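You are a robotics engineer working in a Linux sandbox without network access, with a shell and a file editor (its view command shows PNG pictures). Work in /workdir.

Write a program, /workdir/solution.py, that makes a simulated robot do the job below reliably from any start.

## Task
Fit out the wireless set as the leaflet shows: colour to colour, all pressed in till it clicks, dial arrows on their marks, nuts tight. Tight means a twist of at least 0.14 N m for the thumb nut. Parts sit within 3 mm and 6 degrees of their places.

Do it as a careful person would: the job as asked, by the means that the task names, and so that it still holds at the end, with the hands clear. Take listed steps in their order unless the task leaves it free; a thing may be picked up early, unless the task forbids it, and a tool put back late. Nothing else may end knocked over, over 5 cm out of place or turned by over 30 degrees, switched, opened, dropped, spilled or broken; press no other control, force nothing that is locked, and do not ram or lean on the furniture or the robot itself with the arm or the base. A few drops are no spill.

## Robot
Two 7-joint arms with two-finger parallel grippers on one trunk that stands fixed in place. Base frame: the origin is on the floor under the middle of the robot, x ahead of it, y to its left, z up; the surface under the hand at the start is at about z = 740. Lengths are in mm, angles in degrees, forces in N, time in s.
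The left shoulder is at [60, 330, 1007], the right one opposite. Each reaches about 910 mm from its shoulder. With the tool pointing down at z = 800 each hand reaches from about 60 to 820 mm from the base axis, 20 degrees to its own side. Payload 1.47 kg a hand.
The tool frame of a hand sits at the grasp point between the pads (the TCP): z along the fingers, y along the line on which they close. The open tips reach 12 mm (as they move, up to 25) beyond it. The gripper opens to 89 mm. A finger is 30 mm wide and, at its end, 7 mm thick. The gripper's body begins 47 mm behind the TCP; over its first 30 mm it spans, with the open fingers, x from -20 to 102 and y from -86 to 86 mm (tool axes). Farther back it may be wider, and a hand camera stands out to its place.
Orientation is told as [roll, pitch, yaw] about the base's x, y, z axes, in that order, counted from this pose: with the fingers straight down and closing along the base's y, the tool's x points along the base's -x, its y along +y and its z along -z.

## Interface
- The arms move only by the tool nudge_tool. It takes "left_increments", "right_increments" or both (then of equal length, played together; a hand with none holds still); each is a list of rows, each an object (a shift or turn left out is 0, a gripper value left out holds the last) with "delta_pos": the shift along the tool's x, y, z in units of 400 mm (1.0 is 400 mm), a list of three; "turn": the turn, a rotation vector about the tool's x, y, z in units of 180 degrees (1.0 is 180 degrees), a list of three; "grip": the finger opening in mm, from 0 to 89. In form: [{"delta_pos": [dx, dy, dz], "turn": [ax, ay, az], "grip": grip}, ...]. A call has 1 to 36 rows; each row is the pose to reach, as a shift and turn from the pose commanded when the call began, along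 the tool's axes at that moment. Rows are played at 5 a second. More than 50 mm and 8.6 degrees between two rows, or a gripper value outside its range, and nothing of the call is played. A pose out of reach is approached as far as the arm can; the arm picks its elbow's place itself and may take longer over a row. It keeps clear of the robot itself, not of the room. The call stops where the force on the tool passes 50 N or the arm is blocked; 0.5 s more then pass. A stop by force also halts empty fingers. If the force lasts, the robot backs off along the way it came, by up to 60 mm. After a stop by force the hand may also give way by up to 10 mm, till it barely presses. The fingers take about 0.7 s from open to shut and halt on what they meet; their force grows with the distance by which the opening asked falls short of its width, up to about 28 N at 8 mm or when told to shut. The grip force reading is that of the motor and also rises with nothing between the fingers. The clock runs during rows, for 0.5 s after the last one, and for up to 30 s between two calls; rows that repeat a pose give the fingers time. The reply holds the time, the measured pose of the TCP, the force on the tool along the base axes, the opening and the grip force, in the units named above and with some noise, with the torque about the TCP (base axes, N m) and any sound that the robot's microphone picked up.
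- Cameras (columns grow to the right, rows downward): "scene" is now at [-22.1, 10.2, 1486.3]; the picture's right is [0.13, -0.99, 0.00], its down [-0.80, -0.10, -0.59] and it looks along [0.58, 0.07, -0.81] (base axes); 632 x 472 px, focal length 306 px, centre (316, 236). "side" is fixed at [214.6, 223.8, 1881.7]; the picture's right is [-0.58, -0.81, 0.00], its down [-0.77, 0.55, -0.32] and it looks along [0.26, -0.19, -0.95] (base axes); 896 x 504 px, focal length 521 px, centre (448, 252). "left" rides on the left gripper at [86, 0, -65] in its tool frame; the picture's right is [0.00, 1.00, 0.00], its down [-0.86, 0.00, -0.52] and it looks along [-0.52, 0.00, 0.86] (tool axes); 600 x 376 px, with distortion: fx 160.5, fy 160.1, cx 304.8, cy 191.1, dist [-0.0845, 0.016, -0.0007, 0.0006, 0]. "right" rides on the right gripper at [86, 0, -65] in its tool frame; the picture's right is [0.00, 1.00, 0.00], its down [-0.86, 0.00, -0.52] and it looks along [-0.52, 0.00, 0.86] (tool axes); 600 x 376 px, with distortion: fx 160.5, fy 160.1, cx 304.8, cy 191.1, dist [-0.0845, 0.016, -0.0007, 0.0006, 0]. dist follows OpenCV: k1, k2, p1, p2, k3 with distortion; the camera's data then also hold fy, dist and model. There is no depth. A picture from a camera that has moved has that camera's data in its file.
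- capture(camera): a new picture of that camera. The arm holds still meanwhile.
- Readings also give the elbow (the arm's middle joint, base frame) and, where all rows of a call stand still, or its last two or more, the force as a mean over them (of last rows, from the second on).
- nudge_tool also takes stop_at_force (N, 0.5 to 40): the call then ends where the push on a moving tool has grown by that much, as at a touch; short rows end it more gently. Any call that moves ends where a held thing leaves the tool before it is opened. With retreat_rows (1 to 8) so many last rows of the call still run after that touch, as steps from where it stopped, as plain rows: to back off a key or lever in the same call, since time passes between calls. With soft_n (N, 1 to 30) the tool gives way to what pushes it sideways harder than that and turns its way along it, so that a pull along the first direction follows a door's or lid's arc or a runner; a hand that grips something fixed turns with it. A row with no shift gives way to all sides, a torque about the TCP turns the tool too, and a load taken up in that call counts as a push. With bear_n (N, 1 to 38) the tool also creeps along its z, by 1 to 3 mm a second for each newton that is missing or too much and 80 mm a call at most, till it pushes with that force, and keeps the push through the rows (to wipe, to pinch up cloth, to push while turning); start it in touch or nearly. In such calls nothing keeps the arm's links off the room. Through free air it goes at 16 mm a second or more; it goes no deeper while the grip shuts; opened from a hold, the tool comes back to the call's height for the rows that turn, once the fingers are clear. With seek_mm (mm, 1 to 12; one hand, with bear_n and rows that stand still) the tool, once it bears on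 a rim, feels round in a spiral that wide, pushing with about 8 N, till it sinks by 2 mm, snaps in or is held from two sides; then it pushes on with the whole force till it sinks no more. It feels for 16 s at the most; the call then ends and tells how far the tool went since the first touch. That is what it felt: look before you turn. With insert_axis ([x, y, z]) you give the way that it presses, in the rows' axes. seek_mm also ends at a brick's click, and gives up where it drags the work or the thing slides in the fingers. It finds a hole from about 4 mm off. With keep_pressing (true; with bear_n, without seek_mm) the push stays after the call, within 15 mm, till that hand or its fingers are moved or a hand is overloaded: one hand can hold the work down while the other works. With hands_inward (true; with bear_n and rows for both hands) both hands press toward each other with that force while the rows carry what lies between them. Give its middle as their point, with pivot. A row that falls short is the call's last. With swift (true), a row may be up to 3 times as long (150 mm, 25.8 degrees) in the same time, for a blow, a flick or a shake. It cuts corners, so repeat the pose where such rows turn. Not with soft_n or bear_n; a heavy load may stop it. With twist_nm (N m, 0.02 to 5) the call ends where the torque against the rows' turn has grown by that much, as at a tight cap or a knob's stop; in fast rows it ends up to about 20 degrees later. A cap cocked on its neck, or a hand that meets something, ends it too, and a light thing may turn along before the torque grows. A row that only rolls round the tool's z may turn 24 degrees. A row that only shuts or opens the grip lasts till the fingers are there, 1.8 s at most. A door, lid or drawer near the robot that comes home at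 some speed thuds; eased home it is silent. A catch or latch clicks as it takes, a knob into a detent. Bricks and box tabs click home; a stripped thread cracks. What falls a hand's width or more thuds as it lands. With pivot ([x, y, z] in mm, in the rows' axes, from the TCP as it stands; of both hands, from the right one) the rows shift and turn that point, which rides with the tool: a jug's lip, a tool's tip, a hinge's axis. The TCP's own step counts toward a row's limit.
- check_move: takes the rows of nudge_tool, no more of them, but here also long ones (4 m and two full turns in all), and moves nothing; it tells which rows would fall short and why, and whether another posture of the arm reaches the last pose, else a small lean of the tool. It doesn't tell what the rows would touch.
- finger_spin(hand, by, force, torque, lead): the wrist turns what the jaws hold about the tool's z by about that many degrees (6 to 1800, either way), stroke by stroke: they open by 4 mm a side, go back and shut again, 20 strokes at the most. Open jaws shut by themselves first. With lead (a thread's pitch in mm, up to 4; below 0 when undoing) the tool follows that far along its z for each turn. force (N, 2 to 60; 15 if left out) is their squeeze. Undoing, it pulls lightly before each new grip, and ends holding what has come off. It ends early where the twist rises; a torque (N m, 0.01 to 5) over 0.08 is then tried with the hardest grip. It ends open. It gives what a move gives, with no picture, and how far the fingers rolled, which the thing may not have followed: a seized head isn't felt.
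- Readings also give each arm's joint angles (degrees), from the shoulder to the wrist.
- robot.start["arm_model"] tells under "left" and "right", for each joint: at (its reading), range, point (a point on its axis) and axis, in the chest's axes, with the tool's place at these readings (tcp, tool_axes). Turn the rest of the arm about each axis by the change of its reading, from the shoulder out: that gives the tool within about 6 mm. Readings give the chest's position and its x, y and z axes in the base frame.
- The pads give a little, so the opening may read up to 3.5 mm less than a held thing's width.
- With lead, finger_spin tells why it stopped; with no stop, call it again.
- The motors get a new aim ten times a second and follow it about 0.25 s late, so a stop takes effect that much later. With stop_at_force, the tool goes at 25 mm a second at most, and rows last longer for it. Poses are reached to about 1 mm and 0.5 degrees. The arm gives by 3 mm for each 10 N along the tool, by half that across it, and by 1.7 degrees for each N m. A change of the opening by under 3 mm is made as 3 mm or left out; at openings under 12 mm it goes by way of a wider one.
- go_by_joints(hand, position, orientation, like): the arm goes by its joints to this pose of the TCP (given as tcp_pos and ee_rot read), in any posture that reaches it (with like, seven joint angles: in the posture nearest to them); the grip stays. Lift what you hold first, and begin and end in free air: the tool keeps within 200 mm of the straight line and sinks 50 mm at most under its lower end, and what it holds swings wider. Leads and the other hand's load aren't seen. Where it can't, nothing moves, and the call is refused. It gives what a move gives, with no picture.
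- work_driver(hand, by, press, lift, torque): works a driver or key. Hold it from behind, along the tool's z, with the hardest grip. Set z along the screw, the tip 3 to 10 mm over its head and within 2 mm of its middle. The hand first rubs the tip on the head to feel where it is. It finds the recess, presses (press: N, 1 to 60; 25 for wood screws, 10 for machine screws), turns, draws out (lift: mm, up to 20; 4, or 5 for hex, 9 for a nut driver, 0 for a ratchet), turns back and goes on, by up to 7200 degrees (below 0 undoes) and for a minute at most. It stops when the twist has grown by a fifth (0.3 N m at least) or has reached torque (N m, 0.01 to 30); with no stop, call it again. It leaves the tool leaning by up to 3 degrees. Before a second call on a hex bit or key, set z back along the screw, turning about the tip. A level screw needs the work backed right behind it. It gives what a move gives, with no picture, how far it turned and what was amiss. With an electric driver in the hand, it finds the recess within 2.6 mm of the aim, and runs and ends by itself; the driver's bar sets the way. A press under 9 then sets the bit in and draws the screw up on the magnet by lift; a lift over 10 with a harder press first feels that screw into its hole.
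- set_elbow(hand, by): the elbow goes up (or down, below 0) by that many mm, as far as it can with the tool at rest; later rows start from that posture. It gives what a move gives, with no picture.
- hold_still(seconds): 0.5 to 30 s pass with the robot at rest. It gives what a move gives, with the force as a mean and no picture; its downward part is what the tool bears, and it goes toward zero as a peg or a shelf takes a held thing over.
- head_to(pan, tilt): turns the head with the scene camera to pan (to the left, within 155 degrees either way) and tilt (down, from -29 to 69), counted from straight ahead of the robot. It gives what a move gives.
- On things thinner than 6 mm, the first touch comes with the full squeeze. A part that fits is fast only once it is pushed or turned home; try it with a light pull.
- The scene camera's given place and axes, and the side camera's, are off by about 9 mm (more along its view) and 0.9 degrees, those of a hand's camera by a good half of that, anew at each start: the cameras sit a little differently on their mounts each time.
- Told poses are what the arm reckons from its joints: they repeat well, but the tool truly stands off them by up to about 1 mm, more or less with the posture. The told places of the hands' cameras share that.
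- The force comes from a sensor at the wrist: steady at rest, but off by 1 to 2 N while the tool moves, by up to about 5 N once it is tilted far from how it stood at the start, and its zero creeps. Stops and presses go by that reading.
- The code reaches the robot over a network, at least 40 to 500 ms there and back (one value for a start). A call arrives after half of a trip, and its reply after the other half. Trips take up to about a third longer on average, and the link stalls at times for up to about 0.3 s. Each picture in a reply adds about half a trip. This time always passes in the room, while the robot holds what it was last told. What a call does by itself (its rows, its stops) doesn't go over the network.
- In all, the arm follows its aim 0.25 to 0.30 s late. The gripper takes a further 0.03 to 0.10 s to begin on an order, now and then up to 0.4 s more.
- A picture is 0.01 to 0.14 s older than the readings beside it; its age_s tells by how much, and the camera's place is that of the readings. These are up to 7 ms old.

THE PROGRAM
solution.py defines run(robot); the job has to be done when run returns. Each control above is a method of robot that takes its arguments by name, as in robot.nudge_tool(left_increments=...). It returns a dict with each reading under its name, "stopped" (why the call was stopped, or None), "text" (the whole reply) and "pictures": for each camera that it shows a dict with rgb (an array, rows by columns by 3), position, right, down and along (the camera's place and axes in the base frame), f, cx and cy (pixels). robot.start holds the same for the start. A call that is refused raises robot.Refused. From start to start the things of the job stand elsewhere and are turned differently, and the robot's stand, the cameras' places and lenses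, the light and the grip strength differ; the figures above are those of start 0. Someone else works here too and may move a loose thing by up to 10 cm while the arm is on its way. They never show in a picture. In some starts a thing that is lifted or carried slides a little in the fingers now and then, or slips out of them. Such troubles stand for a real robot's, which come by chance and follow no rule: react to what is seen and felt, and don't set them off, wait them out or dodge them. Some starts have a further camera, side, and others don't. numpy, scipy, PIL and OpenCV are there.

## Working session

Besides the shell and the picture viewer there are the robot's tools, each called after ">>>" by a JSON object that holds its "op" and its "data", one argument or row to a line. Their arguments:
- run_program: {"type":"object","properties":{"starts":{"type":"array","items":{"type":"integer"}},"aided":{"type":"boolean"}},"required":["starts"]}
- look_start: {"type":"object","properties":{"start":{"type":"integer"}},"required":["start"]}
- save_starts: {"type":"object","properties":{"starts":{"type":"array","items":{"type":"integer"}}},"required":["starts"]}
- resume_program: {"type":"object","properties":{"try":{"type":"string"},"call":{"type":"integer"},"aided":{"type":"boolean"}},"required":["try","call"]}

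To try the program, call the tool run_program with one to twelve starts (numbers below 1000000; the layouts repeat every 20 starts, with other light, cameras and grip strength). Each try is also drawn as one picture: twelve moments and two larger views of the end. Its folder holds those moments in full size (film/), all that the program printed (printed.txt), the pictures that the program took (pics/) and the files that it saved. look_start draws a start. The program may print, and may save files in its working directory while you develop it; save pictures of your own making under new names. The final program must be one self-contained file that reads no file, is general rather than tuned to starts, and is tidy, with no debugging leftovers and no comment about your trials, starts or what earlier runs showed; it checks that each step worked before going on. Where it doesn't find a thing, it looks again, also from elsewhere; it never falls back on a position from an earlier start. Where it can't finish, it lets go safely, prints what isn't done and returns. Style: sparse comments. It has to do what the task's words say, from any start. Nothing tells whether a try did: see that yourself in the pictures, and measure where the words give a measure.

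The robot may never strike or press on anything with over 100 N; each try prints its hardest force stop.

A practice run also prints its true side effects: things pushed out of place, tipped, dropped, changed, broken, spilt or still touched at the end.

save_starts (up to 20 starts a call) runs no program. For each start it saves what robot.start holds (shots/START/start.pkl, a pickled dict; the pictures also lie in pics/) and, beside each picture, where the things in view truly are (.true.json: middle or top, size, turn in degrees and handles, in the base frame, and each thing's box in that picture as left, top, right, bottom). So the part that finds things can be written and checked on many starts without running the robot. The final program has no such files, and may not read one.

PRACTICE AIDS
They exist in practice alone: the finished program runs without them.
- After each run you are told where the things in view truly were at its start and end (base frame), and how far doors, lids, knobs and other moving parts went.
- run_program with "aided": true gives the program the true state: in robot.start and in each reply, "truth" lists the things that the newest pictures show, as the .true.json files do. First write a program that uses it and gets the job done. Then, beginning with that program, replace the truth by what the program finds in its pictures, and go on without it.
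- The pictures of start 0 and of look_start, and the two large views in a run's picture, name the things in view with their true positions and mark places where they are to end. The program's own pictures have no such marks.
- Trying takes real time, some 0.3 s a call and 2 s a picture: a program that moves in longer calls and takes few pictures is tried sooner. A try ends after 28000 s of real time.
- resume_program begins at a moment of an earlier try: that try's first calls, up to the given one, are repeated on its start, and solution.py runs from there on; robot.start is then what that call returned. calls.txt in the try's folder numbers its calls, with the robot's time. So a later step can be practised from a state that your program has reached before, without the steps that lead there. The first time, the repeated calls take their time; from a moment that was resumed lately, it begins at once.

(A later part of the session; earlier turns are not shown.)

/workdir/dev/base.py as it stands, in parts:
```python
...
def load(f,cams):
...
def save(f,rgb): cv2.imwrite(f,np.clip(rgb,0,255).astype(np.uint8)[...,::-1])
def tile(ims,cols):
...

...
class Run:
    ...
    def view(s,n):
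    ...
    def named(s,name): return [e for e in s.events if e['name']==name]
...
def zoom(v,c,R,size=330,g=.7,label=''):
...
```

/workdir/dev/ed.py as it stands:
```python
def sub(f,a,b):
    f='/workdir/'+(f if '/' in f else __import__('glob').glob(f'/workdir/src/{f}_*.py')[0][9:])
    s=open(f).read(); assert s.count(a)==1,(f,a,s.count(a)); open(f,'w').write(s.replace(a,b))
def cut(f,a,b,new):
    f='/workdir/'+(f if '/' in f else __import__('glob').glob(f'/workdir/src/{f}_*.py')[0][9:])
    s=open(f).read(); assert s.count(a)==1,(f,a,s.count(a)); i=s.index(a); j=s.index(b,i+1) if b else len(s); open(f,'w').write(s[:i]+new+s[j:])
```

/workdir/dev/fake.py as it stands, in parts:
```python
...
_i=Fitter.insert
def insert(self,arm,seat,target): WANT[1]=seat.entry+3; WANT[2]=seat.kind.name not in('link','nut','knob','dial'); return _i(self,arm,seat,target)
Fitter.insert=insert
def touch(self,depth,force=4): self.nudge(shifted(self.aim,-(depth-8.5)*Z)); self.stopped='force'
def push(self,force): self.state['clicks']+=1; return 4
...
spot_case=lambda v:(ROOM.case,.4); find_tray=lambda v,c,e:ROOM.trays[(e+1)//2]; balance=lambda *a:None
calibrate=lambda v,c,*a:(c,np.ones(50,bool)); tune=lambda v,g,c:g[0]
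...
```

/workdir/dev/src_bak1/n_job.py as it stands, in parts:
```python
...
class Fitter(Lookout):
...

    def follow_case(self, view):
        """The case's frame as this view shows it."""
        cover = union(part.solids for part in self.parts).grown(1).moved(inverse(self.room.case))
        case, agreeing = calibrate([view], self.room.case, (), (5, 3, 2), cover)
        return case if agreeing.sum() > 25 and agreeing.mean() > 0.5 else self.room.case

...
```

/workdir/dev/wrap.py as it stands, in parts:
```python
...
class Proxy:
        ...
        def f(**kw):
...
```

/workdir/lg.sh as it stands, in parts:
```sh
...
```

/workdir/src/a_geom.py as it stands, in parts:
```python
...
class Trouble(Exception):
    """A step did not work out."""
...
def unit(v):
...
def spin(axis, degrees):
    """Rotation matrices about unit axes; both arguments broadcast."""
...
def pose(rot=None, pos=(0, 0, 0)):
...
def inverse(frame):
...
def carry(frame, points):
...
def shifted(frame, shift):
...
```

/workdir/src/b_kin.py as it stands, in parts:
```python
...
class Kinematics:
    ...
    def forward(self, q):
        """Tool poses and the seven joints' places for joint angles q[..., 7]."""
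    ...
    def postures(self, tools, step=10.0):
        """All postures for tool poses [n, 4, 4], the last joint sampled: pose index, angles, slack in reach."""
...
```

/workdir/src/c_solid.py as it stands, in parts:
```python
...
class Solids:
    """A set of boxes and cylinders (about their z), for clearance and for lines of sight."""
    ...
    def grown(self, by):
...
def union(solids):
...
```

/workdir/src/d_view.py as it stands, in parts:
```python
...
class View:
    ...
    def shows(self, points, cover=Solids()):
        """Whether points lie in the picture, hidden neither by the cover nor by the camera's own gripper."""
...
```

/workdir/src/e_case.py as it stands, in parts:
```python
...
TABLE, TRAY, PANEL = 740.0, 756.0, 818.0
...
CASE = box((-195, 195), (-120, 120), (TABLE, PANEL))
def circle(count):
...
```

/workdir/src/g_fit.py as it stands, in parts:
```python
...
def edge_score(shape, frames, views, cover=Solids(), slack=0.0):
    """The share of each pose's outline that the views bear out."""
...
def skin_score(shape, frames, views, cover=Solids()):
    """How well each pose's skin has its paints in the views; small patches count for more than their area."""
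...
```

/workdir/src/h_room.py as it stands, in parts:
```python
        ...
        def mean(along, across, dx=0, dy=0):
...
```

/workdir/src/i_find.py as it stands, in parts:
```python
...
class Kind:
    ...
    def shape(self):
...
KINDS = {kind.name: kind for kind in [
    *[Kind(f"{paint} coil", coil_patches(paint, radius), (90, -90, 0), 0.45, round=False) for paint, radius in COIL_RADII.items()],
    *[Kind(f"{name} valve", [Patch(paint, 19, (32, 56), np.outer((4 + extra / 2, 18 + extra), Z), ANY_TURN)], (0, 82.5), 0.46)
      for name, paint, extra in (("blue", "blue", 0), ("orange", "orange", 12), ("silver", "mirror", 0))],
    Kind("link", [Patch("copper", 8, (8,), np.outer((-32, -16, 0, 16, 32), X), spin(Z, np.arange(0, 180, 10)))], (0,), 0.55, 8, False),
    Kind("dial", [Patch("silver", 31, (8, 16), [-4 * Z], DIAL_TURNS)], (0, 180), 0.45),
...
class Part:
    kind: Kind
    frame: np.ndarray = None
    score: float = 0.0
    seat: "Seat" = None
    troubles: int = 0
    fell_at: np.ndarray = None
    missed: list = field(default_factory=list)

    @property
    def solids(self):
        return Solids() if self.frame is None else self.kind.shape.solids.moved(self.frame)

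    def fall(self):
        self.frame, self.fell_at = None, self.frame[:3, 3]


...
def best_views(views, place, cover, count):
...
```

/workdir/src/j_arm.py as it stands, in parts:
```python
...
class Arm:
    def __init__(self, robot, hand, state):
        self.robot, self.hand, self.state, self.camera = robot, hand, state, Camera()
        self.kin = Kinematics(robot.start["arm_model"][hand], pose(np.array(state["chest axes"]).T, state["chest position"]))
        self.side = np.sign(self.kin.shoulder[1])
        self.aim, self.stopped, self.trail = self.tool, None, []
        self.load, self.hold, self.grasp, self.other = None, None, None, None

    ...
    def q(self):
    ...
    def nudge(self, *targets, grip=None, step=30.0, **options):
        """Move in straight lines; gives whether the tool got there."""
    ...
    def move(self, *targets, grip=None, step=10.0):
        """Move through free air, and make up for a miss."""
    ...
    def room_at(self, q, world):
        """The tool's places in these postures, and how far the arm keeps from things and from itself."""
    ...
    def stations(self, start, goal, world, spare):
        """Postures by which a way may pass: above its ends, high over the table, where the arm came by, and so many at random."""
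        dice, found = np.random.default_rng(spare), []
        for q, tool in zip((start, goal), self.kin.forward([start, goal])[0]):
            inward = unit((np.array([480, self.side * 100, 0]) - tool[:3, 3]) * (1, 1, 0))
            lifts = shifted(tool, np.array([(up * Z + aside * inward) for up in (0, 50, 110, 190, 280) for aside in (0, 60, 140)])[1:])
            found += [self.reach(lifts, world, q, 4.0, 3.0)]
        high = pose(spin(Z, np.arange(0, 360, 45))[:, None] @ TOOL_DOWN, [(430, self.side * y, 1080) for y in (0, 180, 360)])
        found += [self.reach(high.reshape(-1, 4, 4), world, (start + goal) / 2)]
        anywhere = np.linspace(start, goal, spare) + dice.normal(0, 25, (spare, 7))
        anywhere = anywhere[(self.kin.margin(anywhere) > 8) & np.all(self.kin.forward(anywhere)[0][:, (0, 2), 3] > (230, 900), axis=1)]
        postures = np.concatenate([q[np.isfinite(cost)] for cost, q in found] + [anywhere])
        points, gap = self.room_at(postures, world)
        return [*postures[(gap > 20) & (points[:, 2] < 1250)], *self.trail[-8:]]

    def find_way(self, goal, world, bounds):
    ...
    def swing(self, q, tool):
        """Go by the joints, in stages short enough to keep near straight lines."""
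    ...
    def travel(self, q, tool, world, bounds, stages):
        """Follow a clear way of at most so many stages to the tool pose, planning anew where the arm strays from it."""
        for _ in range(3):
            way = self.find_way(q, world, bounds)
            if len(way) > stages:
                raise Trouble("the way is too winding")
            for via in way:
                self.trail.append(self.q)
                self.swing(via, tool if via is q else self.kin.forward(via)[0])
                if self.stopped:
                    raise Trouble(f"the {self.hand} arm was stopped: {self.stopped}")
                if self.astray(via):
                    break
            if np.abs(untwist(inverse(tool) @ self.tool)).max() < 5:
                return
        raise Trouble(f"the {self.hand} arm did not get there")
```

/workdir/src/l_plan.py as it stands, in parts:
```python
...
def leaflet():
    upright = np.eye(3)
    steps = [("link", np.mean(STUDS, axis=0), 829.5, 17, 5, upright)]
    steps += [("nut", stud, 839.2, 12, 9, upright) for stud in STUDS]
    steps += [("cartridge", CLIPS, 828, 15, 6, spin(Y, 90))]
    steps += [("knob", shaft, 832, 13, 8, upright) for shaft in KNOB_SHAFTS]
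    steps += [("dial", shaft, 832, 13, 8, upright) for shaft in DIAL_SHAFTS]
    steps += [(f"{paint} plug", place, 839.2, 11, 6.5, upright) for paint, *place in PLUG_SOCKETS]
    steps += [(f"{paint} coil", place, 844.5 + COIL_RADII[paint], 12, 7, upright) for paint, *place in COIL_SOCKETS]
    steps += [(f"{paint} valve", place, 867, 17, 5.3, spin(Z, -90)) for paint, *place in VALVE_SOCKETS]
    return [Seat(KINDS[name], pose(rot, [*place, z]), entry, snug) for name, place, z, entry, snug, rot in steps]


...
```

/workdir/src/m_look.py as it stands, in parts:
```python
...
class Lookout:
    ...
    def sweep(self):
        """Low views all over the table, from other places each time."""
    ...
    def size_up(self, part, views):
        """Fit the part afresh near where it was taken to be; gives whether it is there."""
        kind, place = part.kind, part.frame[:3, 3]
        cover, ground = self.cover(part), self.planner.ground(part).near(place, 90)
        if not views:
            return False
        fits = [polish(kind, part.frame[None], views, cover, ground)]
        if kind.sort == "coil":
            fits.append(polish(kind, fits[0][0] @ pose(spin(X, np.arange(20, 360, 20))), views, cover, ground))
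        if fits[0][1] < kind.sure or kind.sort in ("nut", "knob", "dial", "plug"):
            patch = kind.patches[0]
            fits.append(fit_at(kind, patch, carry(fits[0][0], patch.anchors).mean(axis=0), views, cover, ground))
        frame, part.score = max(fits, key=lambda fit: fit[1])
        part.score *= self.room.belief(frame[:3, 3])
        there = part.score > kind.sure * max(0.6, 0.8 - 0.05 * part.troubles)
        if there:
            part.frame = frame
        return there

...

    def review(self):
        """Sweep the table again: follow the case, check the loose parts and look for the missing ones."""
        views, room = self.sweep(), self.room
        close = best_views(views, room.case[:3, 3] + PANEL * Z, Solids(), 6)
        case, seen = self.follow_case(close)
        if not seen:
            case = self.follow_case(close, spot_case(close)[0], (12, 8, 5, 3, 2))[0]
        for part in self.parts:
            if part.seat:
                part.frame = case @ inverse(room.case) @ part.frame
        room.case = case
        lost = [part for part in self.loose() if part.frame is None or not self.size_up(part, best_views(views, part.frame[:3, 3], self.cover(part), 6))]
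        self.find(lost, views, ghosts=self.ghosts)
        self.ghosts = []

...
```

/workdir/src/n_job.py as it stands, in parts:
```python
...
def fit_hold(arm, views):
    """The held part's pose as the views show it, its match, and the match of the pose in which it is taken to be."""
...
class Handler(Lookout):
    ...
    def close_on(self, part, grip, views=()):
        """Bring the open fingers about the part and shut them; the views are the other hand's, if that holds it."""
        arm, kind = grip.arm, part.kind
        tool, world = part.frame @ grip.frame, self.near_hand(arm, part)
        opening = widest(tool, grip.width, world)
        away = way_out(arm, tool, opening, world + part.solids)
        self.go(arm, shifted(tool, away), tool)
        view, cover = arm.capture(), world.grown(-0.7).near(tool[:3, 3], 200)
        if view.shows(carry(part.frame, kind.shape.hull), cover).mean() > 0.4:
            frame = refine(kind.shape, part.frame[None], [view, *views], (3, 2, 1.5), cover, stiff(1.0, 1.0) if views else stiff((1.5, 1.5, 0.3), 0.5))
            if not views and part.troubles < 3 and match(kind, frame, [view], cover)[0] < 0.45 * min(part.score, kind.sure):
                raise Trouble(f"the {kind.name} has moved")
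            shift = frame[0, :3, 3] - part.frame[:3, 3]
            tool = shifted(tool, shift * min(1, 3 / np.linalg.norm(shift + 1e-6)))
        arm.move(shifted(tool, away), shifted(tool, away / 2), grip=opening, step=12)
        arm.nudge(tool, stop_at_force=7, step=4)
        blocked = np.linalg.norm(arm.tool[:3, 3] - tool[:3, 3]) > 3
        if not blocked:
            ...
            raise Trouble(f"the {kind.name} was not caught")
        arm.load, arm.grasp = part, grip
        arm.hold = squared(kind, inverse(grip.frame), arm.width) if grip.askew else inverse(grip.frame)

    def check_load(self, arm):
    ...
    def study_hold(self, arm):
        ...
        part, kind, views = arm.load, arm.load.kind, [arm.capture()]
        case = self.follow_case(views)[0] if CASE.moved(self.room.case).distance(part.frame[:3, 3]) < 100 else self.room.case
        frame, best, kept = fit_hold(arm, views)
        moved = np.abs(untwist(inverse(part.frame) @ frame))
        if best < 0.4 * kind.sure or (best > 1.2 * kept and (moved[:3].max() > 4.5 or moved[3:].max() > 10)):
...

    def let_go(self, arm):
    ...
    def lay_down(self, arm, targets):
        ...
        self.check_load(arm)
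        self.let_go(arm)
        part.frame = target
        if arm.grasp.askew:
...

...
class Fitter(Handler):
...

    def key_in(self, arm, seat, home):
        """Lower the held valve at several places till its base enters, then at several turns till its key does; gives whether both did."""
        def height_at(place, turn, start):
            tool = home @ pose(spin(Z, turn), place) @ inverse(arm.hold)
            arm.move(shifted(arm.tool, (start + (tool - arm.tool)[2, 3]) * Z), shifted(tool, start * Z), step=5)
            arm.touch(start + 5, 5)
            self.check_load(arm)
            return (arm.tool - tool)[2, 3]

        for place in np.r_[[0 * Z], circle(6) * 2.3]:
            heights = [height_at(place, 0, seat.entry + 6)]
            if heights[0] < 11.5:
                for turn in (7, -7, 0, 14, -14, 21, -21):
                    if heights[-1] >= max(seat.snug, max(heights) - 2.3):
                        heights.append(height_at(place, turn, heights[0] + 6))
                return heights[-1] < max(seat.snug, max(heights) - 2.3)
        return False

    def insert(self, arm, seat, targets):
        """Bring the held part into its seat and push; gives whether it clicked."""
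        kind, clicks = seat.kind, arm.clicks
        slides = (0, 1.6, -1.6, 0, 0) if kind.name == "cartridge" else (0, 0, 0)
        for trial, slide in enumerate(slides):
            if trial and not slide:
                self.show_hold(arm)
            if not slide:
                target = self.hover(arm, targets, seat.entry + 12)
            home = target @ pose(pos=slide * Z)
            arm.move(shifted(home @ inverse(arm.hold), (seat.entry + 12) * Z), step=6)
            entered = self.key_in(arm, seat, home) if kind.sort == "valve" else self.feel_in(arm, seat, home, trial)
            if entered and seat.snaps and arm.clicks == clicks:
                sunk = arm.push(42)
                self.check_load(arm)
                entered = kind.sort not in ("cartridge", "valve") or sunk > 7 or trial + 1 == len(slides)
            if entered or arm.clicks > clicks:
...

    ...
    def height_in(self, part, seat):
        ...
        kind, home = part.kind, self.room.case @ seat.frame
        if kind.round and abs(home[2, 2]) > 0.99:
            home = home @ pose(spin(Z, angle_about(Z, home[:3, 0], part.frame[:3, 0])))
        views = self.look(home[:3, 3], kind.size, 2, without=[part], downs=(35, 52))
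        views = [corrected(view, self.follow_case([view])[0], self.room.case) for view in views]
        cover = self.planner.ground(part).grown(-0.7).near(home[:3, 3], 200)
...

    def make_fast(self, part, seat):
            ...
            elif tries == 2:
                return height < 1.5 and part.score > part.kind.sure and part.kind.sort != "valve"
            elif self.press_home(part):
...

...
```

```bash
cd /workdir && cat > /tmp/e1.py <<'E'
exec(open('/workdir/dev/ed.py').read())
# via points from the trail are checked too
sub('j','''        postures = np.concatenate([q[np.isfinite(cost)] for cost, q in found] + [anywhere])
        points, gap = self.room_at(postures, world)
        return [*postures[(gap > 20) & (points[:, 2] < 1250)], *self.trail[-8:]]
''','''        postures = np.concatenate([q[np.isfinite(cost)] for cost, q in found] + [anywhere, self.trail[-8:]])
        points, gap = self.room_at(postures, world)
        return postures[(gap > np.where(np.arange(len(gap))[::-1] < 8, 12, 20)) & (points[:, 2] < 1250)]
''')
sub('j','self.aim, self.stopped, self.trail = self.tool, None, []','self.aim, self.stopped, self.trail = self.tool, None, [self.q] * 8')
sub('j','''                self.trail.append(self.q)
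                self.swing(via, tool if via is q else self.kin.forward(via)[0])
                if self.stopped:
''','''                self.trail.append(self.q)
                force, target = self.force, tool if via is q else self.kin.forward(via)[0]
                self.swing(via, target)
                if np.linalg.norm(self.force - force) > 8 and np.linalg.norm((self.tool - target)[:3, 3]) > 3 and not self.stopped:
                    self.nudge(shifted(self.aim, 20 * unit(self.force - force)), step=5)
                    self.stopped = "it met something"
                if self.stopped:
''')
# the case
cut('m','    def follow_case(','    def review(','''    def follow_case(self, views, *guesses):
        """The case's frame as these views show it; as it was, if they don't."""
        case = self.room.case
        cover = union(part.solids for part in self.parts).grown(1).moved(inverse(case))
        fits = [calibrate(views, case, (), (5, 3, 2), cover)] + [calibrate(views, guess, (), (14, 10, 7, 5, 3, 2), cover) for guess in (case, *guesses)]
        seen, agreeing = max(fits, key=lambda fit: fit[1].sum() * (1.3 if fit is fits[0] else 1))
        return seen if agreeing.sum() > max(25, len(agreeing) / 2) else case

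    def move_case(self, case):
        for part in self.parts:
            if part.seat or part.socketed:
                part.frame = case @ inverse(self.room.case) @ part.frame
        self.room.case = case

''')
cut('m','        case, seen = self.follow_case(close)','        lost = [part','''        self.move_case(self.follow_case(close, spot_case(close)[0]))
''')
sub('m','''        views, room = self.sweep(), self.room
        close = best_views(views, room.case[:3, 3] + PANEL * Z''','''        views = self.sweep()
        close = best_views(views, self.room.case[:3, 3] + PANEL * Z''')
sub('m','''        if not views:
            return False
        fits =''','''        if part.socketed or not views:
            return part.socketed
        fits =''')
sub('i','    troubles: int = 0\n','    socketed: bool = False\n    troubles: int = 0\n')
sub('n','case = self.follow_case(views)[0] if CASE','case = self.follow_case(views) if CASE')
sub('n','self.follow_case([view])[0], self.room.case)','self.follow_case([view]), self.room.case)')
sub('n','''        frame, best, kept = fit_hold(arm, views)
        moved =''','''        if np.linalg.norm(carry(case @ inverse(self.room.case), part.frame[None, :3, 3]) - part.frame[:3, 3]) > 6:
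            self.move_case(case)
            raise Trouble("the set has moved")
        frame, best, kept = fit_hold(arm, views)
        moved =''')
sub('n','''        if view.shows(carry(part.frame, kind.shape.hull), cover).mean() > 0.4:''','''        if view.shows(carry(part.frame, kind.shape.hull), cover).mean() > 0.4 and not part.socketed:''')
sub('n','''        arm.load, arm.grasp = part, grip
''','''        arm.load, arm.grasp, part.socketed = part, grip, False
''')
cut('n','    def key_in(','    def insert(','''    def key_in(self, arm, seat, home):
        """Lower the held valve at several places till its base enters, then press at several turns till its key does; gives whether both did."""
        def height():
            self.check_load(arm)
            return arm.load.frame[2, 3] - home[2, 3]

        def lift(above, turn):
            tool = shifted(home @ pose(spin(Z, turn), place) @ inverse(arm.hold), above * Z)
            arm.move(shifted(arm.tool, (above - height()) * Z), tool, step=5)

        for place in np.r_[[0 * Z], circle(6) * 2.3]:
            lift(seat.entry + 6, 0)
            arm.touch(seat.entry + 11, 5)
            if height() < 15.5:
                break
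        if not 1.5 < height() < 15.5:
            return False
        clicks, heights = arm.clicks, {}
        for turn in (0, 6, -6, 12, -12, 18, -18):
            if heights:
                lift(13, turn)
            arm.push(22, 16)
            heights[turn], place = height(), (inverse(home) @ arm.load.frame)[:3, 3] * (1, 1, 0)
            best = min(heights, key=heights.get)
            if arm.clicks > clicks:
                return True
            if 0.5 < heights[best] < min(max(heights.values()) - 2.3, seat.snug):
                if best != turn:
                    lift(13, best)
                    arm.push(22, 16)
                return True
        return False

''')
sub('n','''entered = kind.sort not in ("cartridge", "valve") or sunk''','''entered = kind.name != "cartridge" or sunk''')
sub('n','''        if kind.round and abs(home[2, 2]) > 0.99:
            home = home @''','''        if part.socketed:
            return part.frame[2, 3] - home[2, 3]
        if kind.round and abs(home[2, 2]) > 0.99:
            home = home @''')
sub('n','''return height < 1.5 and part.score > part.kind.sure and part.kind.sort != "valve"''','''return height < 1.5 and part.score > part.kind.sure''')
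sub('n','''        self.let_go(arm)
        if not (clicked or self.make_fast''','''        if part.kind.sort == "valve" and not clicked:
            part.socketed, part.frame = True, shifted(self.room.case @ seat.frame, 4 * Z)
            arm.hold = inverse(arm.tool) @ part.frame
        self.let_go(arm)
        if not (clicked or self.make_fast''')
sub('l','place, 867, 17, 5.3, spin','place, 867, 17, 6.5, spin')
E
python /tmp/e1.py && grep -n "follow_case" src/*.py dev/fake.py | cut -c1-140; grep -n "def let_go" -A10 src/n_job.py
```

```text
src/m_look.py:303:    def follow_case(self, views, *guesses):
src/m_look.py:321:        self.move_case(self.follow_case(close, spot_case(close)[0]))
src/n_job.py:114:        case = self.follow_case(views) if CASE.moved(self.room.case).distance(part.frame[:3, 3]) < 100 else self.room.case
src/n_job.py:350:        views = [corrected(view, self.follow_case([view]), self.room.case) for view in views]
130:    def let_go(self, arm):
131-        part, arm.load = arm.load, None
132-        world = self.near_hand(arm, part)
133-        opening = widest(arm.tool, arm.grasp.width, world, 14)
134-        arm.grip(opening)
135-        start, away = arm.tool, way_out(arm, arm.tool, opening, world + part.solids, 50)
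136-        arm.nudge(shifted(arm.aim, away / 5), step=5)
137-        arm.move(shifted(start, away))
138-
139-    def hand_over(self, giver, grip):
140-        part, taker, world = giver.load, grip.arm, self.planner.world()
```

```bash
cd /workdir && W=170 bash lg.sh 014_start504 455 720 | grep -v "^[0-9]*: *#\|^[0-9]*: *~\|inspect\|recover" | cut -c1-170 | head -40
```

```text
462:  < size_up False <knob [673.5 -119.6 767.3] z[0 0 100] x-0 s=0.45 | T-off [1.5 0.6 -0.3] yaw=149.0 tilt=0>
468:  < size_up False <knob [673.5 -119.6 767.3] z[0 0 100] x-0 s=0.39 | T-off [1.5 0.6 -0.3] yaw=149.0 tilt=0>
480:  < seek_near  <knob [675.6 -119.2 767.3] z[0 0 100] x0 s=0.53 | T-off [-0.6 0.2 -0.3] yaw=149.0 tilt=0>
483:! advance TROUBLE the knob was not where it had been seen
486:> advance <knob [675.6 -119.2 767.3] z[0 0 100] x0 s=0.53 | T-off [-0.6 0.2 -0.3] yaw=149.0 tilt=0> seat knob
494:  < size_up False <knob [675.6 -119.2 767.3] z[0 0 100] x0 s=0.38 | T-off [-0.6 0.2 -0.3] yaw=149.0 tilt=0>
499:  < size_up False <knob [675.6 -119.2 767.3] z[0 0 100] x0 s=0.43 | T-off [-0.6 0.2 -0.3] yaw=149.0 tilt=0>
509:  < seek_near  <knob [675.7 -118.8 767.3] z[0 0 100] x-0 s=0.58 | T-off [-0.7 -0.2 -0.3] yaw=149.0 tilt=0>
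512:! advance TROUBLE the knob was not where it had been seen
515:> advance <knob [675.7 -118.8 767.3] z[0 0 100] x-0 s=0.58 | T-off [-0.7 -0.2 -0.3] yaw=149.0 tilt=0> seat knob
523:  < size_up False <knob [675.7 -118.8 767.3] z[0 0 100] x-0 s=0.38 | T-off [-0.7 -0.2 -0.3] yaw=149.0 tilt=0>
529:  < size_up False <knob [675.7 -118.8 767.3] z[0 0 100] x-0 s=0.36 | T-off [-0.7 -0.2 -0.3] yaw=149.0 tilt=0>
541:  < seek_near  <knob [675.9 -118.9 767.3] z[0 0 100] x-0 s=0.50 | T-off [-0.9 -0.1 -0.3] yaw=149.0 tilt=0>
544:! advance TROUBLE the knob was not where it had been seen
580: < size_up True <dial [569.2 -124 767.3] z[0 0 100] x-159 s=0.57 | T-off [-1.2 1 -0.3] yaw=-160.0 tilt=0>
582: < size_up True <dial [591.6 -243.6 767.3] z[0 0 100] x134 s=0.48 | T-off [-1.6 1.6 -0.3] yaw=-38.0 tilt=0>
584: < size_up True <red plug [434.7 307.7 746.9] z[-2 -100 2] x-35 s=0.71 | T-off [-0.7 0.3 0.1] yaw=173.0 tilt=89>
586: < size_up True <yellow plug [395.3 339.6 746.9] z[-83 55 2] x119 s=0.74 | T-off [0.7 -0.6 0.1] yaw=-118.0 tilt=89>
588: < size_up True <blue plug [392.4 297.3 746.8] z[-14 -99 2] x-15 s=0.67 | T-off [-0.4 0.7 0.2] yaw=80.0 tilt=89>
590: < size_up True <green coil [684.5 -191.3 805.5] z[0 0 100] x92 s=0.53 | T-off [-0.5 0.3 -13.5] yaw=-88.0 tilt=0>
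592: < size_up True <red coil [686 -253 801.5] z[0 0 100] x-88 s=0.57 | T-off [-0 0 -13.5] yaw=-88.0 tilt=0>
594: < size_up False <cream coil [699.2 302.3 859.5] z[0 0 100] x22 s=0.30 | T-off [-2.2 -663.3 -110.5] yaw=-9.0 tilt=90>
596: < size_up True <silver valve [593.9 471.1 775.1] z[78 -61 13] x-40 s=0.63 | T-off [62.1 134.9 -16.1] yaw=-95.0 tilt=83>
598: < size_up True <blue valve [376.9 147.2 759.1] z[14 98 13] x86 s=0.60 >
600: < size_up True <silver valve [655.6 606 759.1] z[-98 -17 13] x-173 s=0.59 | T-off [0.4 0 -0.1] yaw=-95.0 tilt=83>
602: < size_up True <orange valve [474.8 526.6 775.1] z[-75 65 13] x138 s=0.58 >
606:> advance <knob [747.6 -223 752 ] z[2 100 0] x179 s=0.47 | T-off [-72.6 104 15 ] yaw=149.0 tilt=0> seat knob
615:  < size_up True <knob [735.7 -223.4 765.7] z[25 97 0] x-14 s=0.43 | T-off [-60.7 104.4 1.3] yaw=149.0 tilt=0>
620:  < size_up True <knob [746.8 -236.6 752 ] z[-12 99 0] x7 s=0.54 | T-off [-71.8 117.6 15 ] yaw=149.0 tilt=0>
622:  < size_up True <red coil [686.8 -253.8 801.5] z[0 0 100] x92 s=0.55 | T-off [-0.8 0.8 -13.5] yaw=-88.0 tilt=0>
625: < route move 13.4 [grip right w23 [28.7 -19.1 0 ] z[-97 23 0] x-103, grip left w24 [-7 3.8 18.5] z[0 0 -100] x152] -> [520.1 -32.8 832 ] z[0 0 100] x28 SEAT
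626: > snatch <knob [746.8 -236.6 752 ] z[-12 99 0] x7 s=0.54 | T-off [-71.8 117.6 15 ] yaw=149.0 tilt=0>
627: < snatch [inf None]
637: ! close_on TROUBLE the knob was not caught
638:! advance TROUBLE the knob was not caught
641:> advance <knob [746.8 -236.6 752 ] z[-12 99 0] x7 s=0.54 | T-off [-71.8 117.6 15 ] yaw=149.0 tilt=0> seat knob
649:  < size_up True <knob [743.4 -242.2 756 ] z[-58 -41 71] x-135 s=0.45 | T-off [-68.4 123.2 11 ] yaw=149.0 tilt=0>
655:  < size_up True <knob [746 -249.6 752 ] z[3 100 0] x-2 s=0.49 | T-off [-71 130.6 15 ] yaw=149.0 tilt=0>
657:  < size_up True <red coil [686.7 -253.4 801.5] z[0 0 100] x92 s=0.56 | T-off [-0.7 0.4 -13.5] yaw=-88.0 tilt=0>
660: < route move 14.8 [grip right w23 [-30.9 11.9 0 ] z[100 2 0] x91, grip left w24 [7 -3.9 18.5] z[0 0 -100] x-29] -> [520.1 -32.8 832 ] z[0 0 100] x-151 SEAT
```

```bash
cd /workdir && python - <<'E'
exec(open('/workdir/dev/ed.py').read())
sub('n','''            arm.hold = inverse(arm.tool) @ part.frame
        self.let_go''','''        self.let_go''')
E
cat dev/t59.py | head -30; sed -n 1,77p src/i_find.py | cut -c1-200
```

```text
# crops of a part at events: python dev/t59.py RUN name:n0 ...
exec(open('/workdir/dev/base.py').read())
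ims=[]
for spec in sys.argv[1:]:
    run,name,n=spec.split(':'); r=Run(run); e=[e for e in r.named(name) if e['n1']>=int(n)][0]
    a=e.get('after',e['args'])[0]; a=a[5] if a[0]=='arm' else a
    f=e['result'][0] if name=='fit_hold' else a[2]
    ns=[v[1] for v in e['args'][1] if v[0]=='view']
    row=[draw(r.view(k),SHAPES[a[1]],f,size=200,label=f'{run} v{k} {a[1]}') for k in ns[:5]]
    ims+=row+[row[0]*0]*(5-len(row))
save('/tmp/a.png',tile(ims,5))
# ---------------------------------------------------------------- finding the parts

@dataclass(eq=False)
class Patch:
    """How a part shows from above: a spot or ring of one paint, its heights, its places on the part, and the part's likely turns."""
    paint: str
    radius: float
    heights: tuple
    anchors: list
    turns: np.ndarray
    hole: float = 0.0


@dataclass(eq=False)
class Kind:
    """A kind of part: its patches, the tilts at which it rests, a match that leaves no doubt, and how high a holder may carry it."""
    name: str
    patches: list
    rests: tuple
    sure: float
    raised: float = 0.0
    round: bool = True

    @property
    def shape(self):
        return SHAPES[self.name]

    @property
    def sort(self):
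        return self.name.split()[-1]

    @property
    def keyed(self):
        return self.sort in ("dial", "valve")

    @property
    def size(self):
        return np.linalg.norm(self.shape.hull, axis=1).max()

    @property
    def flip(self):
        """The half turn that swaps the part's ends and keeps its patch in place."""
        return shifted(REVERSE, 2 * np.mean(self.patches[0].anchors, axis=0))

    @cached_property
    def grasps(self):
        return Grasps(self)


def spun(turns, step):
    return (turns[:, None] @ spin(Z, np.arange(0, 360, step))).reshape(-1, 3, 3)


def coil_patches(paint, radius):
    return [Patch(paint, radius, (16, 32), [0 * Z], spun(resting_turns((0, 25, 55), 24), 30) @ spin(Y, 90), 14),
            Patch(paint, 15, (56,), [(radius - 8) * Z], spin(Z, np.arange(0, 180, 12)))]


REVERSE = pose(spin(Y, 180))
ANY_TURN = resting_turns((0, 22, 45, 68, 90, 112, 135, 158, 180), 22)
DIAL_TURNS = np.r_[spun(resting_turns((0, 22), 25), 24), resting_turns((70, 130, 180), 30)]
KINDS = {kind.name: kind for kind in [
    *[Kind(f"{paint} coil", coil_patches(paint, radius), (90, -90, 0), 0.45, round=False) for paint, radius in COIL_RADII.items()],
    *[Kind(f"{name} valve", [Patch(paint, 19, (32, 56), np.outer((4 + extra / 2, 18 + extra), Z), ANY_TURN)], (0, 82.5), 0.46)
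      for name, paint, extra in (("blue", "blue", 0), ("orange", "orange", 12), ("silver", "mirror", 0))],
    Kind("link", [Patch("copper", 8, (8,), np.outer((-32, -16, 0, 16, 32), X), spin(Z, np.arange(0, 180, 10)))], (0,), 0.55, 8, False),
    Kind("dial", [Patch("silver", 31, (8, 16), [-4 * Z], DIAL_TURNS)], (0, 180), 0.45),
    *[Kind(f"{paint} plug", [Patch(paint, 8, (8,), np.outer((0, 5, 10), Z), ANY_TURN)], (89, 180), 0.55) for paint, _, _ in PLUG_SOCKETS],
    Kind("nut", [Patch("brass", 10, (8,), [3 * Z], resting_turns((0, 45, 90, 135, 180), 45))], (0, 46, 90, 180), 0.55),
    Kind("knob", [Patch("cream", 12, (16,), [0 * Z], resting_turns((0, 45, 90, 135, 180), 30))], (0, 90, 180), 0.58),
    Kind("cartridge", [Patch("cream", 7, (8,), np.outer((-14, -7, 0, 7, 14), Z), resting_turns((90,), 12))], (90,), 0.5, 4)]}

HOLDERS = {"link": union(box((15 * side, 21 * side), (-15, 15), (-10, -2.4)) for side in (-1, 1)),
           "cartridge": union(box((-3, 10), (-10, 10), (17 * side, 29 * side)) for side in (-1, 1))}


@dataclass(eq=False)
```

```bash
cd /workdir && sed -n 110,226p src/i_find.py | cut -c1-200; cat src/g_fit.py | cut -c1-200
```

```text
    return shifted(frames, np.outer(np.where(np.abs(gap - kind.raised) < np.abs(gap), kind.raised, 0) - gap, Z))


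def match(kind, frames, views, cover, ground=None):
    """How well the views bear out each pose; less for one that floats above the ground or cuts into it."""
    score = np.sqrt(edge_score(kind.shape, frames, views, cover, 0.3) * skin_score(kind.shape, frames, views, cover))
    if ground is None:
        return score
    gap = gaps(kind, frames, ground)
    return score / np.sqrt(1 + (np.minimum(gap + 0.7, 0) / 4) ** 2 + (np.maximum(gap - kind.raised - 1, 0) / 12) ** 2)


def best_views(views, place, cover, count):
    seeing = [view for view in views if view.shows(place[None] + 6 * Z, cover)[0]]
    return sorted(seeing, key=lambda view: np.linalg.norm(view.eye - place))[:count]


def hole_depth(frame, views, cover):
    """Above zero if the middle of a knob's underside looks darker than the ring about it, below zero if it looks plain."""
    middles, ring = carry(frame, np.r_[circle(6) * 1.2, [0 * Z]] - 11.3 * Z), carry(frame, circle(12) * 6.5 - 11.3 * Z)
    total = 0.0
    for view in views:
        facing = dot(unit(middles[-1] - view.eye), frame[:3, 2])
        if facing > 0.4 and view.shows(middles - frame[:3, 2], cover).all():
            dark = np.percentile(view.tones(view.project(ring))[0], 30) - view.tones(view.project(middles))[0].min()
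            total += np.clip(dark - 0.2, -0.2, 0.4) * (facing * 150 / np.linalg.norm(middles[-1] - view.eye)) ** 2
    return total


def polish(kind, frames, views, cover, ground):
    """The best pose near these or their reverses, free or resting squarely, and its match."""
    free = refine(kind.shape, np.r_[frames, frames @ kind.flip], views, (4, 3, 2, 1.5), cover)
    square = refine(kind.shape, settled(kind, free, ground), views, (3, 2, 1.5), cover, LEVEL)
    frames, props = np.r_[free, square], np.sum(ground.distances(carry(free, kind.shape.hull)).min(axis=1) < 2.5, axis=1)
    scores = match(kind, frames, views, cover, ground)
    pick = np.argmax(scores * np.r_[np.where(props > 1, 0.95, 0.8), np.ones(len(square))])
    best = frames[pick]
    if kind.name == "knob" and hole_depth(best @ REVERSE, views, cover) > hole_depth(best, views, cover):
        best = best @ REVERSE
    return best, scores[pick]


def fit_at(kind, patch, place, views, cover, ground):
    """The best pose of a kind of part whose patch is near this place, and its match."""
    cover, ground = cover.near(place, 130), ground.near(place, 80)
    views = best_views(views, place, cover, 6)
    if len(views) < 2:
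        return pose(pos=place), 0.0
    frames = np.concatenate([pose(patch.turns, place - patch.turns @ anchor) for anchor in patch.anchors])
    frames = shifted(frames, np.outer(np.clip(-gaps(kind, frames, ground), -10, 10), Z))
    rough = skin_score(kind.shape, frames, views[:3], cover) + edge_score(kind.shape, frames, views[:3], cover, slack=2.5)
    rough /= 1 + (np.minimum(gaps(kind, frames, ground), 0) / 12) ** 2
    frames = refine(kind.shape, frames[np.argsort(-rough)[:12]], views, (patch.radius / 4 + 4, 5, 4), cover)
    return polish(kind, frames[np.argsort(-match(kind, frames, views, cover, ground))[:3]], views, cover, ground)


def stands_out(layer, patch, step):
    """How much more of the paint lies within the patch's outline than about it and in its hole."""
    size = round(1.5 * patch.radius / step) + 1
    radii = np.hypot(*np.mgrid[-size:size + 1, -size:size + 1]) * step
    inner = ramp(patch.radius - radii, step) * ramp(radii - patch.hole, step) if patch.hole else ramp(patch.radius - radii, step)
    outer = ramp(radii - patch.radius - step, step) * (radii <= size * step) + 4 * (radii < patch.hole - step)
    return cv2.filter2D(layer, -1, inner / inner.sum() - outer / outer.sum())


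def leads(kinds, views, room, low, high, step=4):
    """For each kind, the patches that stand out between the bounds, with their places, best first."""
    def on_wood(eye, points):
        behind = eye + (points - eye) * ((eye[2] - TABLE) / (eye[2] - points[:, 2:]))
        return (room.inside(behind) & (CASE.moved(room.case).distance(behind + 20 * Z) > 0)) | (points[:, 2] > PANEL)

    grid = level_grid(pose(pos=[*(low + high)[:2] / 2, 0]), *(high - low)[:2] / 2, 0, step)
    grid[..., 2] = room.level(grid)
    likely = (grid[..., 2] <= high[2]) * np.where(room.back.distance(grid + Z) > 0, 1, 0.3)
    wanted, layers = {(height, patch.paint) for kind in kinds for patch in kind.patches for height in patch.heights}, {}
    for height, group in itertools.groupby(sorted(wanted), key=lambda item: item[0]):
        paints = [paint for _, paint in group]
        volume, weight = blend(views, grid + height * Z, painted(*paints), room.blocks().grown(-1), 340, on_wood)
        layers.update({(paint, height): volume[..., k] * (weight > 0.3) for k, paint in enumerate(paints)})
    found = {kind: [] for kind in kinds}
    for kind in kinds:
        for patch in kind.patches:
            score = np.array([stands_out(layers[patch.paint, height], patch, step) * likely for height in patch.heights])
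            span = round(2 * patch.radius / step) + 1
            peaks = (score == ndimage.maximum_filter(score, (3, span, span))) & (score > 0.1)
            places = (grid + np.array(patch.heights)[:, None, None, None] * Z)[peaks]
            found[kind] += [(value, patch, place) for value, place in zip(score[peaks], places)]
    return {kind: [item[1:] for item in sorted(items, key=lambda item: -item[0])] for kind, items in found.items()}


def find_parts(parts, others, views, room, low, high):
    """Give each of the parts the pose between the bounds that matches best: the sure ones first, then the doubtful."""
    kinds, missing = [kind for kind in KINDS.values() if any(part.kind is kind for part in parts)], list(parts)
    waiting, fits = leads(kinds, views, room, low, high), []
    taken, ground = union(part.solids for part in others), room.ground()

    def accept(kind, frame, score):
        nonlocal taken
        part = next((part for part in missing if part.kind is kind), None)
        if part and room.inside(frame[:3, 3], 4) and gaps(kind, frame, taken) > -4 and taken.distance(frame[:3, 3]) > 0:
            part.frame, part.score = frame, score
            taken += part.solids
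            missing.remove(part)

    for tries in (2, 3, 5):
        for kind in kinds:
            for _ in range(tries):
                waiting[kind] = [(patch, place) for patch, place in waiting[kind] if taken.distance(place) > 2]
                if waiting[kind] and any(part.kind is kind for part in missing):
                    frame, score = fit_at(kind, *waiting[kind].pop(0), views, ground.grown(-1) + taken, ground + taken)
                    fits.append((kind, frame, score * room.belief(frame[:3, 3])))
                    if fits[-1][2] > kind.sure:
                        accept(*fits.pop())
    for kind, frame, score in sorted(fits, key=lambda fit: -fit[2] / fit[0].sure):
        if score > 0.65 * kind.sure:
            accept(kind, frame, score)

# ---------------------------------------------------------------- fitting shapes to pictures

EDGE_WORTH = np.array([{"mirror": 0.3, "none": 0.3}.get(paint, 1) for paint in PAINTS])


def sightlines(shape, frames, view, cover):
    """The outline points of the shape at frames[n] that the view shows, with the way across each edge."""
    points, tangents, outward, inside, outside, seen = shape.outline(carry(inverse(frames), [view.eye])[:, 0])
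    which, rot = np.nonzero(seen)[0], frames[np.nonzero(seen)[0], :3, :3]
    points = turned(rot, points[seen]) + frames[which, :3, 3]
    across = unit(np.cross(points - view.eye, turned(rot, tangents[seen])))
    across *= np.sign(dot(across, turned(rot, outward[seen])))[:, None]
    good = view.shows(points, cover)
    pixels = view.project(points[good])
    stride = (view.project((points + 0.1 * across)[good]) - pixels) * 10
    return which[good], points[good], across[good], pixels, stride, inside[seen][good], outside[seen][good]


def edge_strength(view, pixels, gap, inside, outside):
    """How well the picture shows an edge from one paint to the other at pixels[n, k], looking a gap to both sides."""
    inner, outer = view.sample(pixels - gap), view.sample(pixels + gap)
    contrast = np.linalg.norm(inner - outer, axis=-1) / (np.mean(inner + outer, axis=-1) / 2 + 60)
    inside, outside = inside[:, None], outside[:, None]
    own, past = view.paint(pixels - 1.5 * gap, inside), view.paint(pixels + 1.5 * gap, np.where(outside > 0, outside, inside))
    return contrast, (0.15 + 0.85 * own) * np.where(outside > 0, 0.15 + 0.85 * past, 1 - 0.7 * past)


def refine(shape, frames, views, reaches, cover=Solids(), stiffness=None):
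    """Pull poses frames[n] onto the edges in the views, searching ever less far (mm)."""
    start = frames
    stiffness = np.diag([0.01] * 3 + [0.002] * 3) if stiffness is None else stiffness
    for reach in reaches:
        rows = []
        for view in views:
            which, points, across, pixels, stride, inside, outside = sightlines(shape, frames, view, cover)
            scale, offsets = np.linalg.norm(stride, axis=1), np.linspace(-reach, reach, 17)
            gap = unit(stride) * np.maximum(1, scale * reach / 8)[:, None]
            contrast, match = edge_strength(view, pixels[:, None] + stride[:, None] * offsets[:, None], gap[:, None], inside, outside)
            match = ndimage.maximum_filter1d(match, 3, axis=1)
            shift, height = strongest(contrast ** 0.5 * match * (1 - 0.4 * (offsets / reach) ** 2), offsets)
            lever = np.radians(np.cross(points - frames[which, :3, 3], across))
            rows.append(np.c_[which, across, lever, shift, np.minimum(height / 0.4, 1) ** 3 * scale ** 2 * EDGE_WORTH[inside]])
        rows = np.concatenate(rows)
        which, slope, shift, trust = rows[:, 0].astype(int), rows[:, 1:7], rows[:, 7], rows[:, 8]
        member = (which == np.arange(len(frames))[:, None]).astype(float)
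        drift = np.c_[frames[:, :3, 3] - start[:, :3, 3], Rotation.from_matrix(frames[:, :3, :3] @ start[:, :3, :3].swapaxes(1, 2)).as_rotvec(degrees=True)]
        step = np.zeros((len(frames), 6))
        for tolerance in (0.8, 0.4, 0.3):
            weights = member * trust / (1 + ((dot(slope, step[which]) - shift) / (tolerance * reach)) ** 2)
            normal = (weights @ (slope[:, :, None] * slope[:, None]).reshape(-1, 36)).reshape(-1, 6, 6)
            step = np.linalg.solve(normal + stiffness + 0.01 * np.eye(6), (weights @ (slope * shift[:, None]) - drift @ stiffness)[..., None])[..., 0]
        frames = pose(Rotation.from_rotvec(step[:, 3:], degrees=True).as_matrix() @ frames[:, :3, :3], frames[:, :3, 3] + step[:, :3])
    return frames


def edge_score(shape, frames, views, cover=Solids(), slack=0.0):
    """The share of each pose's outline that the views bear out."""
    total, count = np.zeros((2, len(frames)))
    for view in views:
        which, _, _, pixels, stride, inside, outside = sightlines(shape, frames, view, cover)
        gap = unit(stride) * (1 + slack * np.linalg.norm(stride, axis=1, keepdims=True))
        contrast, match = edge_strength(view, pixels[:, None], gap[:, None], inside, outside)
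        weight = np.where(inside == outside, 0.08, EDGE_WORTH[inside]) * np.linalg.norm(stride, axis=1)
        total += np.bincount(which, weight * (match * contrast / (contrast + 0.15))[:, 0], len(frames))
        count += np.bincount(which, weight, len(frames))
    return total / (count + 5)


def skin_points(shape, frames, view, cover):
    points, normals, paints, areas = shape.skin[:, :3], shape.skin[:, 3:6], shape.skin[:, 6].astype(int), shape.skin[:, 7]
    eyes = carry(inverse(frames), [view.eye])
    facing = dot(unit(eyes - points), normals)
    mirrors_table = (paints == PAINTS.index("mirror")) & (dot(2 * facing[..., None] * normals - unit(eyes - points), frames[:, None, 2, :3]) < 0)
    which, k = np.nonzero((facing > 0.3) & (paints > 0) & ~mirrors_table & ~shape.covered(points + normals + 0 * eyes, eyes))
    world = turned(frames[which, :3, :3], points[k]) + frames[which, :3, 3]
    good = view.shows(world, cover)
    weight = areas[k] * facing[which, k] / np.sum((world - view.eye) ** 2, axis=1) * view.focus[0] ** 2
    return which[good], view.project(world[good]), paints[k][good], weight[good]


def skin_score(shape, frames, views, cover=Solids()):
    """How well each pose's skin has its paints in the views; small patches count for more than their area."""
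    total, seen = np.zeros((2, len(frames) * len(PAINTS)))
    for view in views:
        which, pixels, paints, weight = skin_points(shape, frames, view, cover)
        total += np.bincount(which * len(PAINTS) + paints, weight * view.paint(pixels, paints), len(total))
        seen += np.bincount(which * len(PAINTS) + paints, weight, len(total))
    total, seen = total.reshape(len(frames), -1), seen.reshape(len(frames), -1)
    return np.sum(total / np.sqrt(seen + 1e-6), axis=1) / (np.sum(np.sqrt(seen), axis=1) + 1)


def resting_turns(tilts, step):
    """Rotations that lean a part's axis by each of these tilts toward all sides."""
    return np.array([spin(Z, yaw) @ spin(Y, tilt) for tilt in tilts
                     for yaw in np.linspace(0, 360, max(1, round(360 * np.sin(np.radians(tilt)) / step)), endpoint=False)])
```

```bash
cd /workdir && grep -n "#" runs/014_start504/log.txt | sed -n '/^46[0-9]:/p' | head -2 | cut -c1-40; python - <<'E'
exec(open('/workdir/dev/base.py').read())
r=Run('014_start504'); e=[e for e in r.named('size_up') if e['args'][0][1]=='knob' and e['result'] is not None and not e['result']][1]
ns=[v[1] for v in e['args'][1]]; f=e['args'][0][2]; print(ns)
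V=[r.view(k) for k in ns]; k=KINDS['knob']
print([(round(edge_score(k.shape,f[None],[v],Solids(),.3)[0],2),round(skin_score(k.shape,f[None],[v])[0],2)) for v in V])
save('/tmp/a.png',tile([zoom(v,f[:3,3],35,220) for v in V],5))
E
grep -n '"cream"' src/d_view.py | cut -c1-220; grep -n "def tones" -A22 src/d_view.py | cut -c1-200
```

```text
460:  #373 go_by r t=851 [ 632.9 -155.7 
463:  #375 go_by r t=853 [ 531.5 -106.3 
[102, 105, 108, 111, 114]
[(np.float64(0.39), np.float64(0.77)), (np.float64(0.28), np.float64(0.59)), (np.float64(0.12), np.float64(0.38)), (np.float64(0.2), np.float64(0.55)), (np.float64(0.12), np.float64(0.41))]
7:    "copper": (-37, 10, 0.42, 9, -1.6, 9), "cream": (0, 999, -1, 0.15, -0.85, 9), "silver": (0, 999, -1, 0.125, -9, 9),
91:        vivid = vivid + tint * (paints == PAINTS.index("cream"))
82:    def tones(self, pixels):
83-        return [layer - np.float32(steel) for layer, steel in zip(tone(self.sample(pixels)), self.camera.steel)]
84-
85-    def paint(self, pixels, paints):
86-        """How well, from 0 to 1, the pixels have these paints (indices into PAINTS)."""
87-        light, a, b = self.tones(pixels)
88-        hue, saturation = np.degrees(np.arctan2(b, a)), np.hypot(a, b)
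89-        middle, leeway, pale, vivid, dark, bright = TONE_TABLE[:, paints]
90-        tint = 0.22 * np.clip(-light, 0, 0.7) * ramp(0.012 - 0.8 * a - 0.6 * b, 0.03)  # wood colours cream in the shade
91-        vivid = vivid + tint * (paints == PAINTS.index("cream"))
92-        redder = 9 * np.clip(-light - 0.4, 0, 1.6) * (paints == PAINTS.index("brass"))
93-        yellower = 110 * np.clip(saturation - 0.36, 0, 0.12) * (paints == PAINTS.index("brown"))
94-        middle, leeway = middle + redder - yellower, leeway + redder + yellower
95-        mirror = paints == PAINTS.index("mirror")
96-        lively = np.where(mirror, ramp(self.sample(pixels, self.glitter) - 0.045, 0.05), 1) if mirror.any() else 1
97-        return (lively * ramp(leeway - np.abs(hue - middle), 10) * ramp(np.minimum(saturation - pale, vivid - saturation), 0.1)
98-                * ramp(np.minimum(light - dark, bright - light), 0.6))
99-
100-
```

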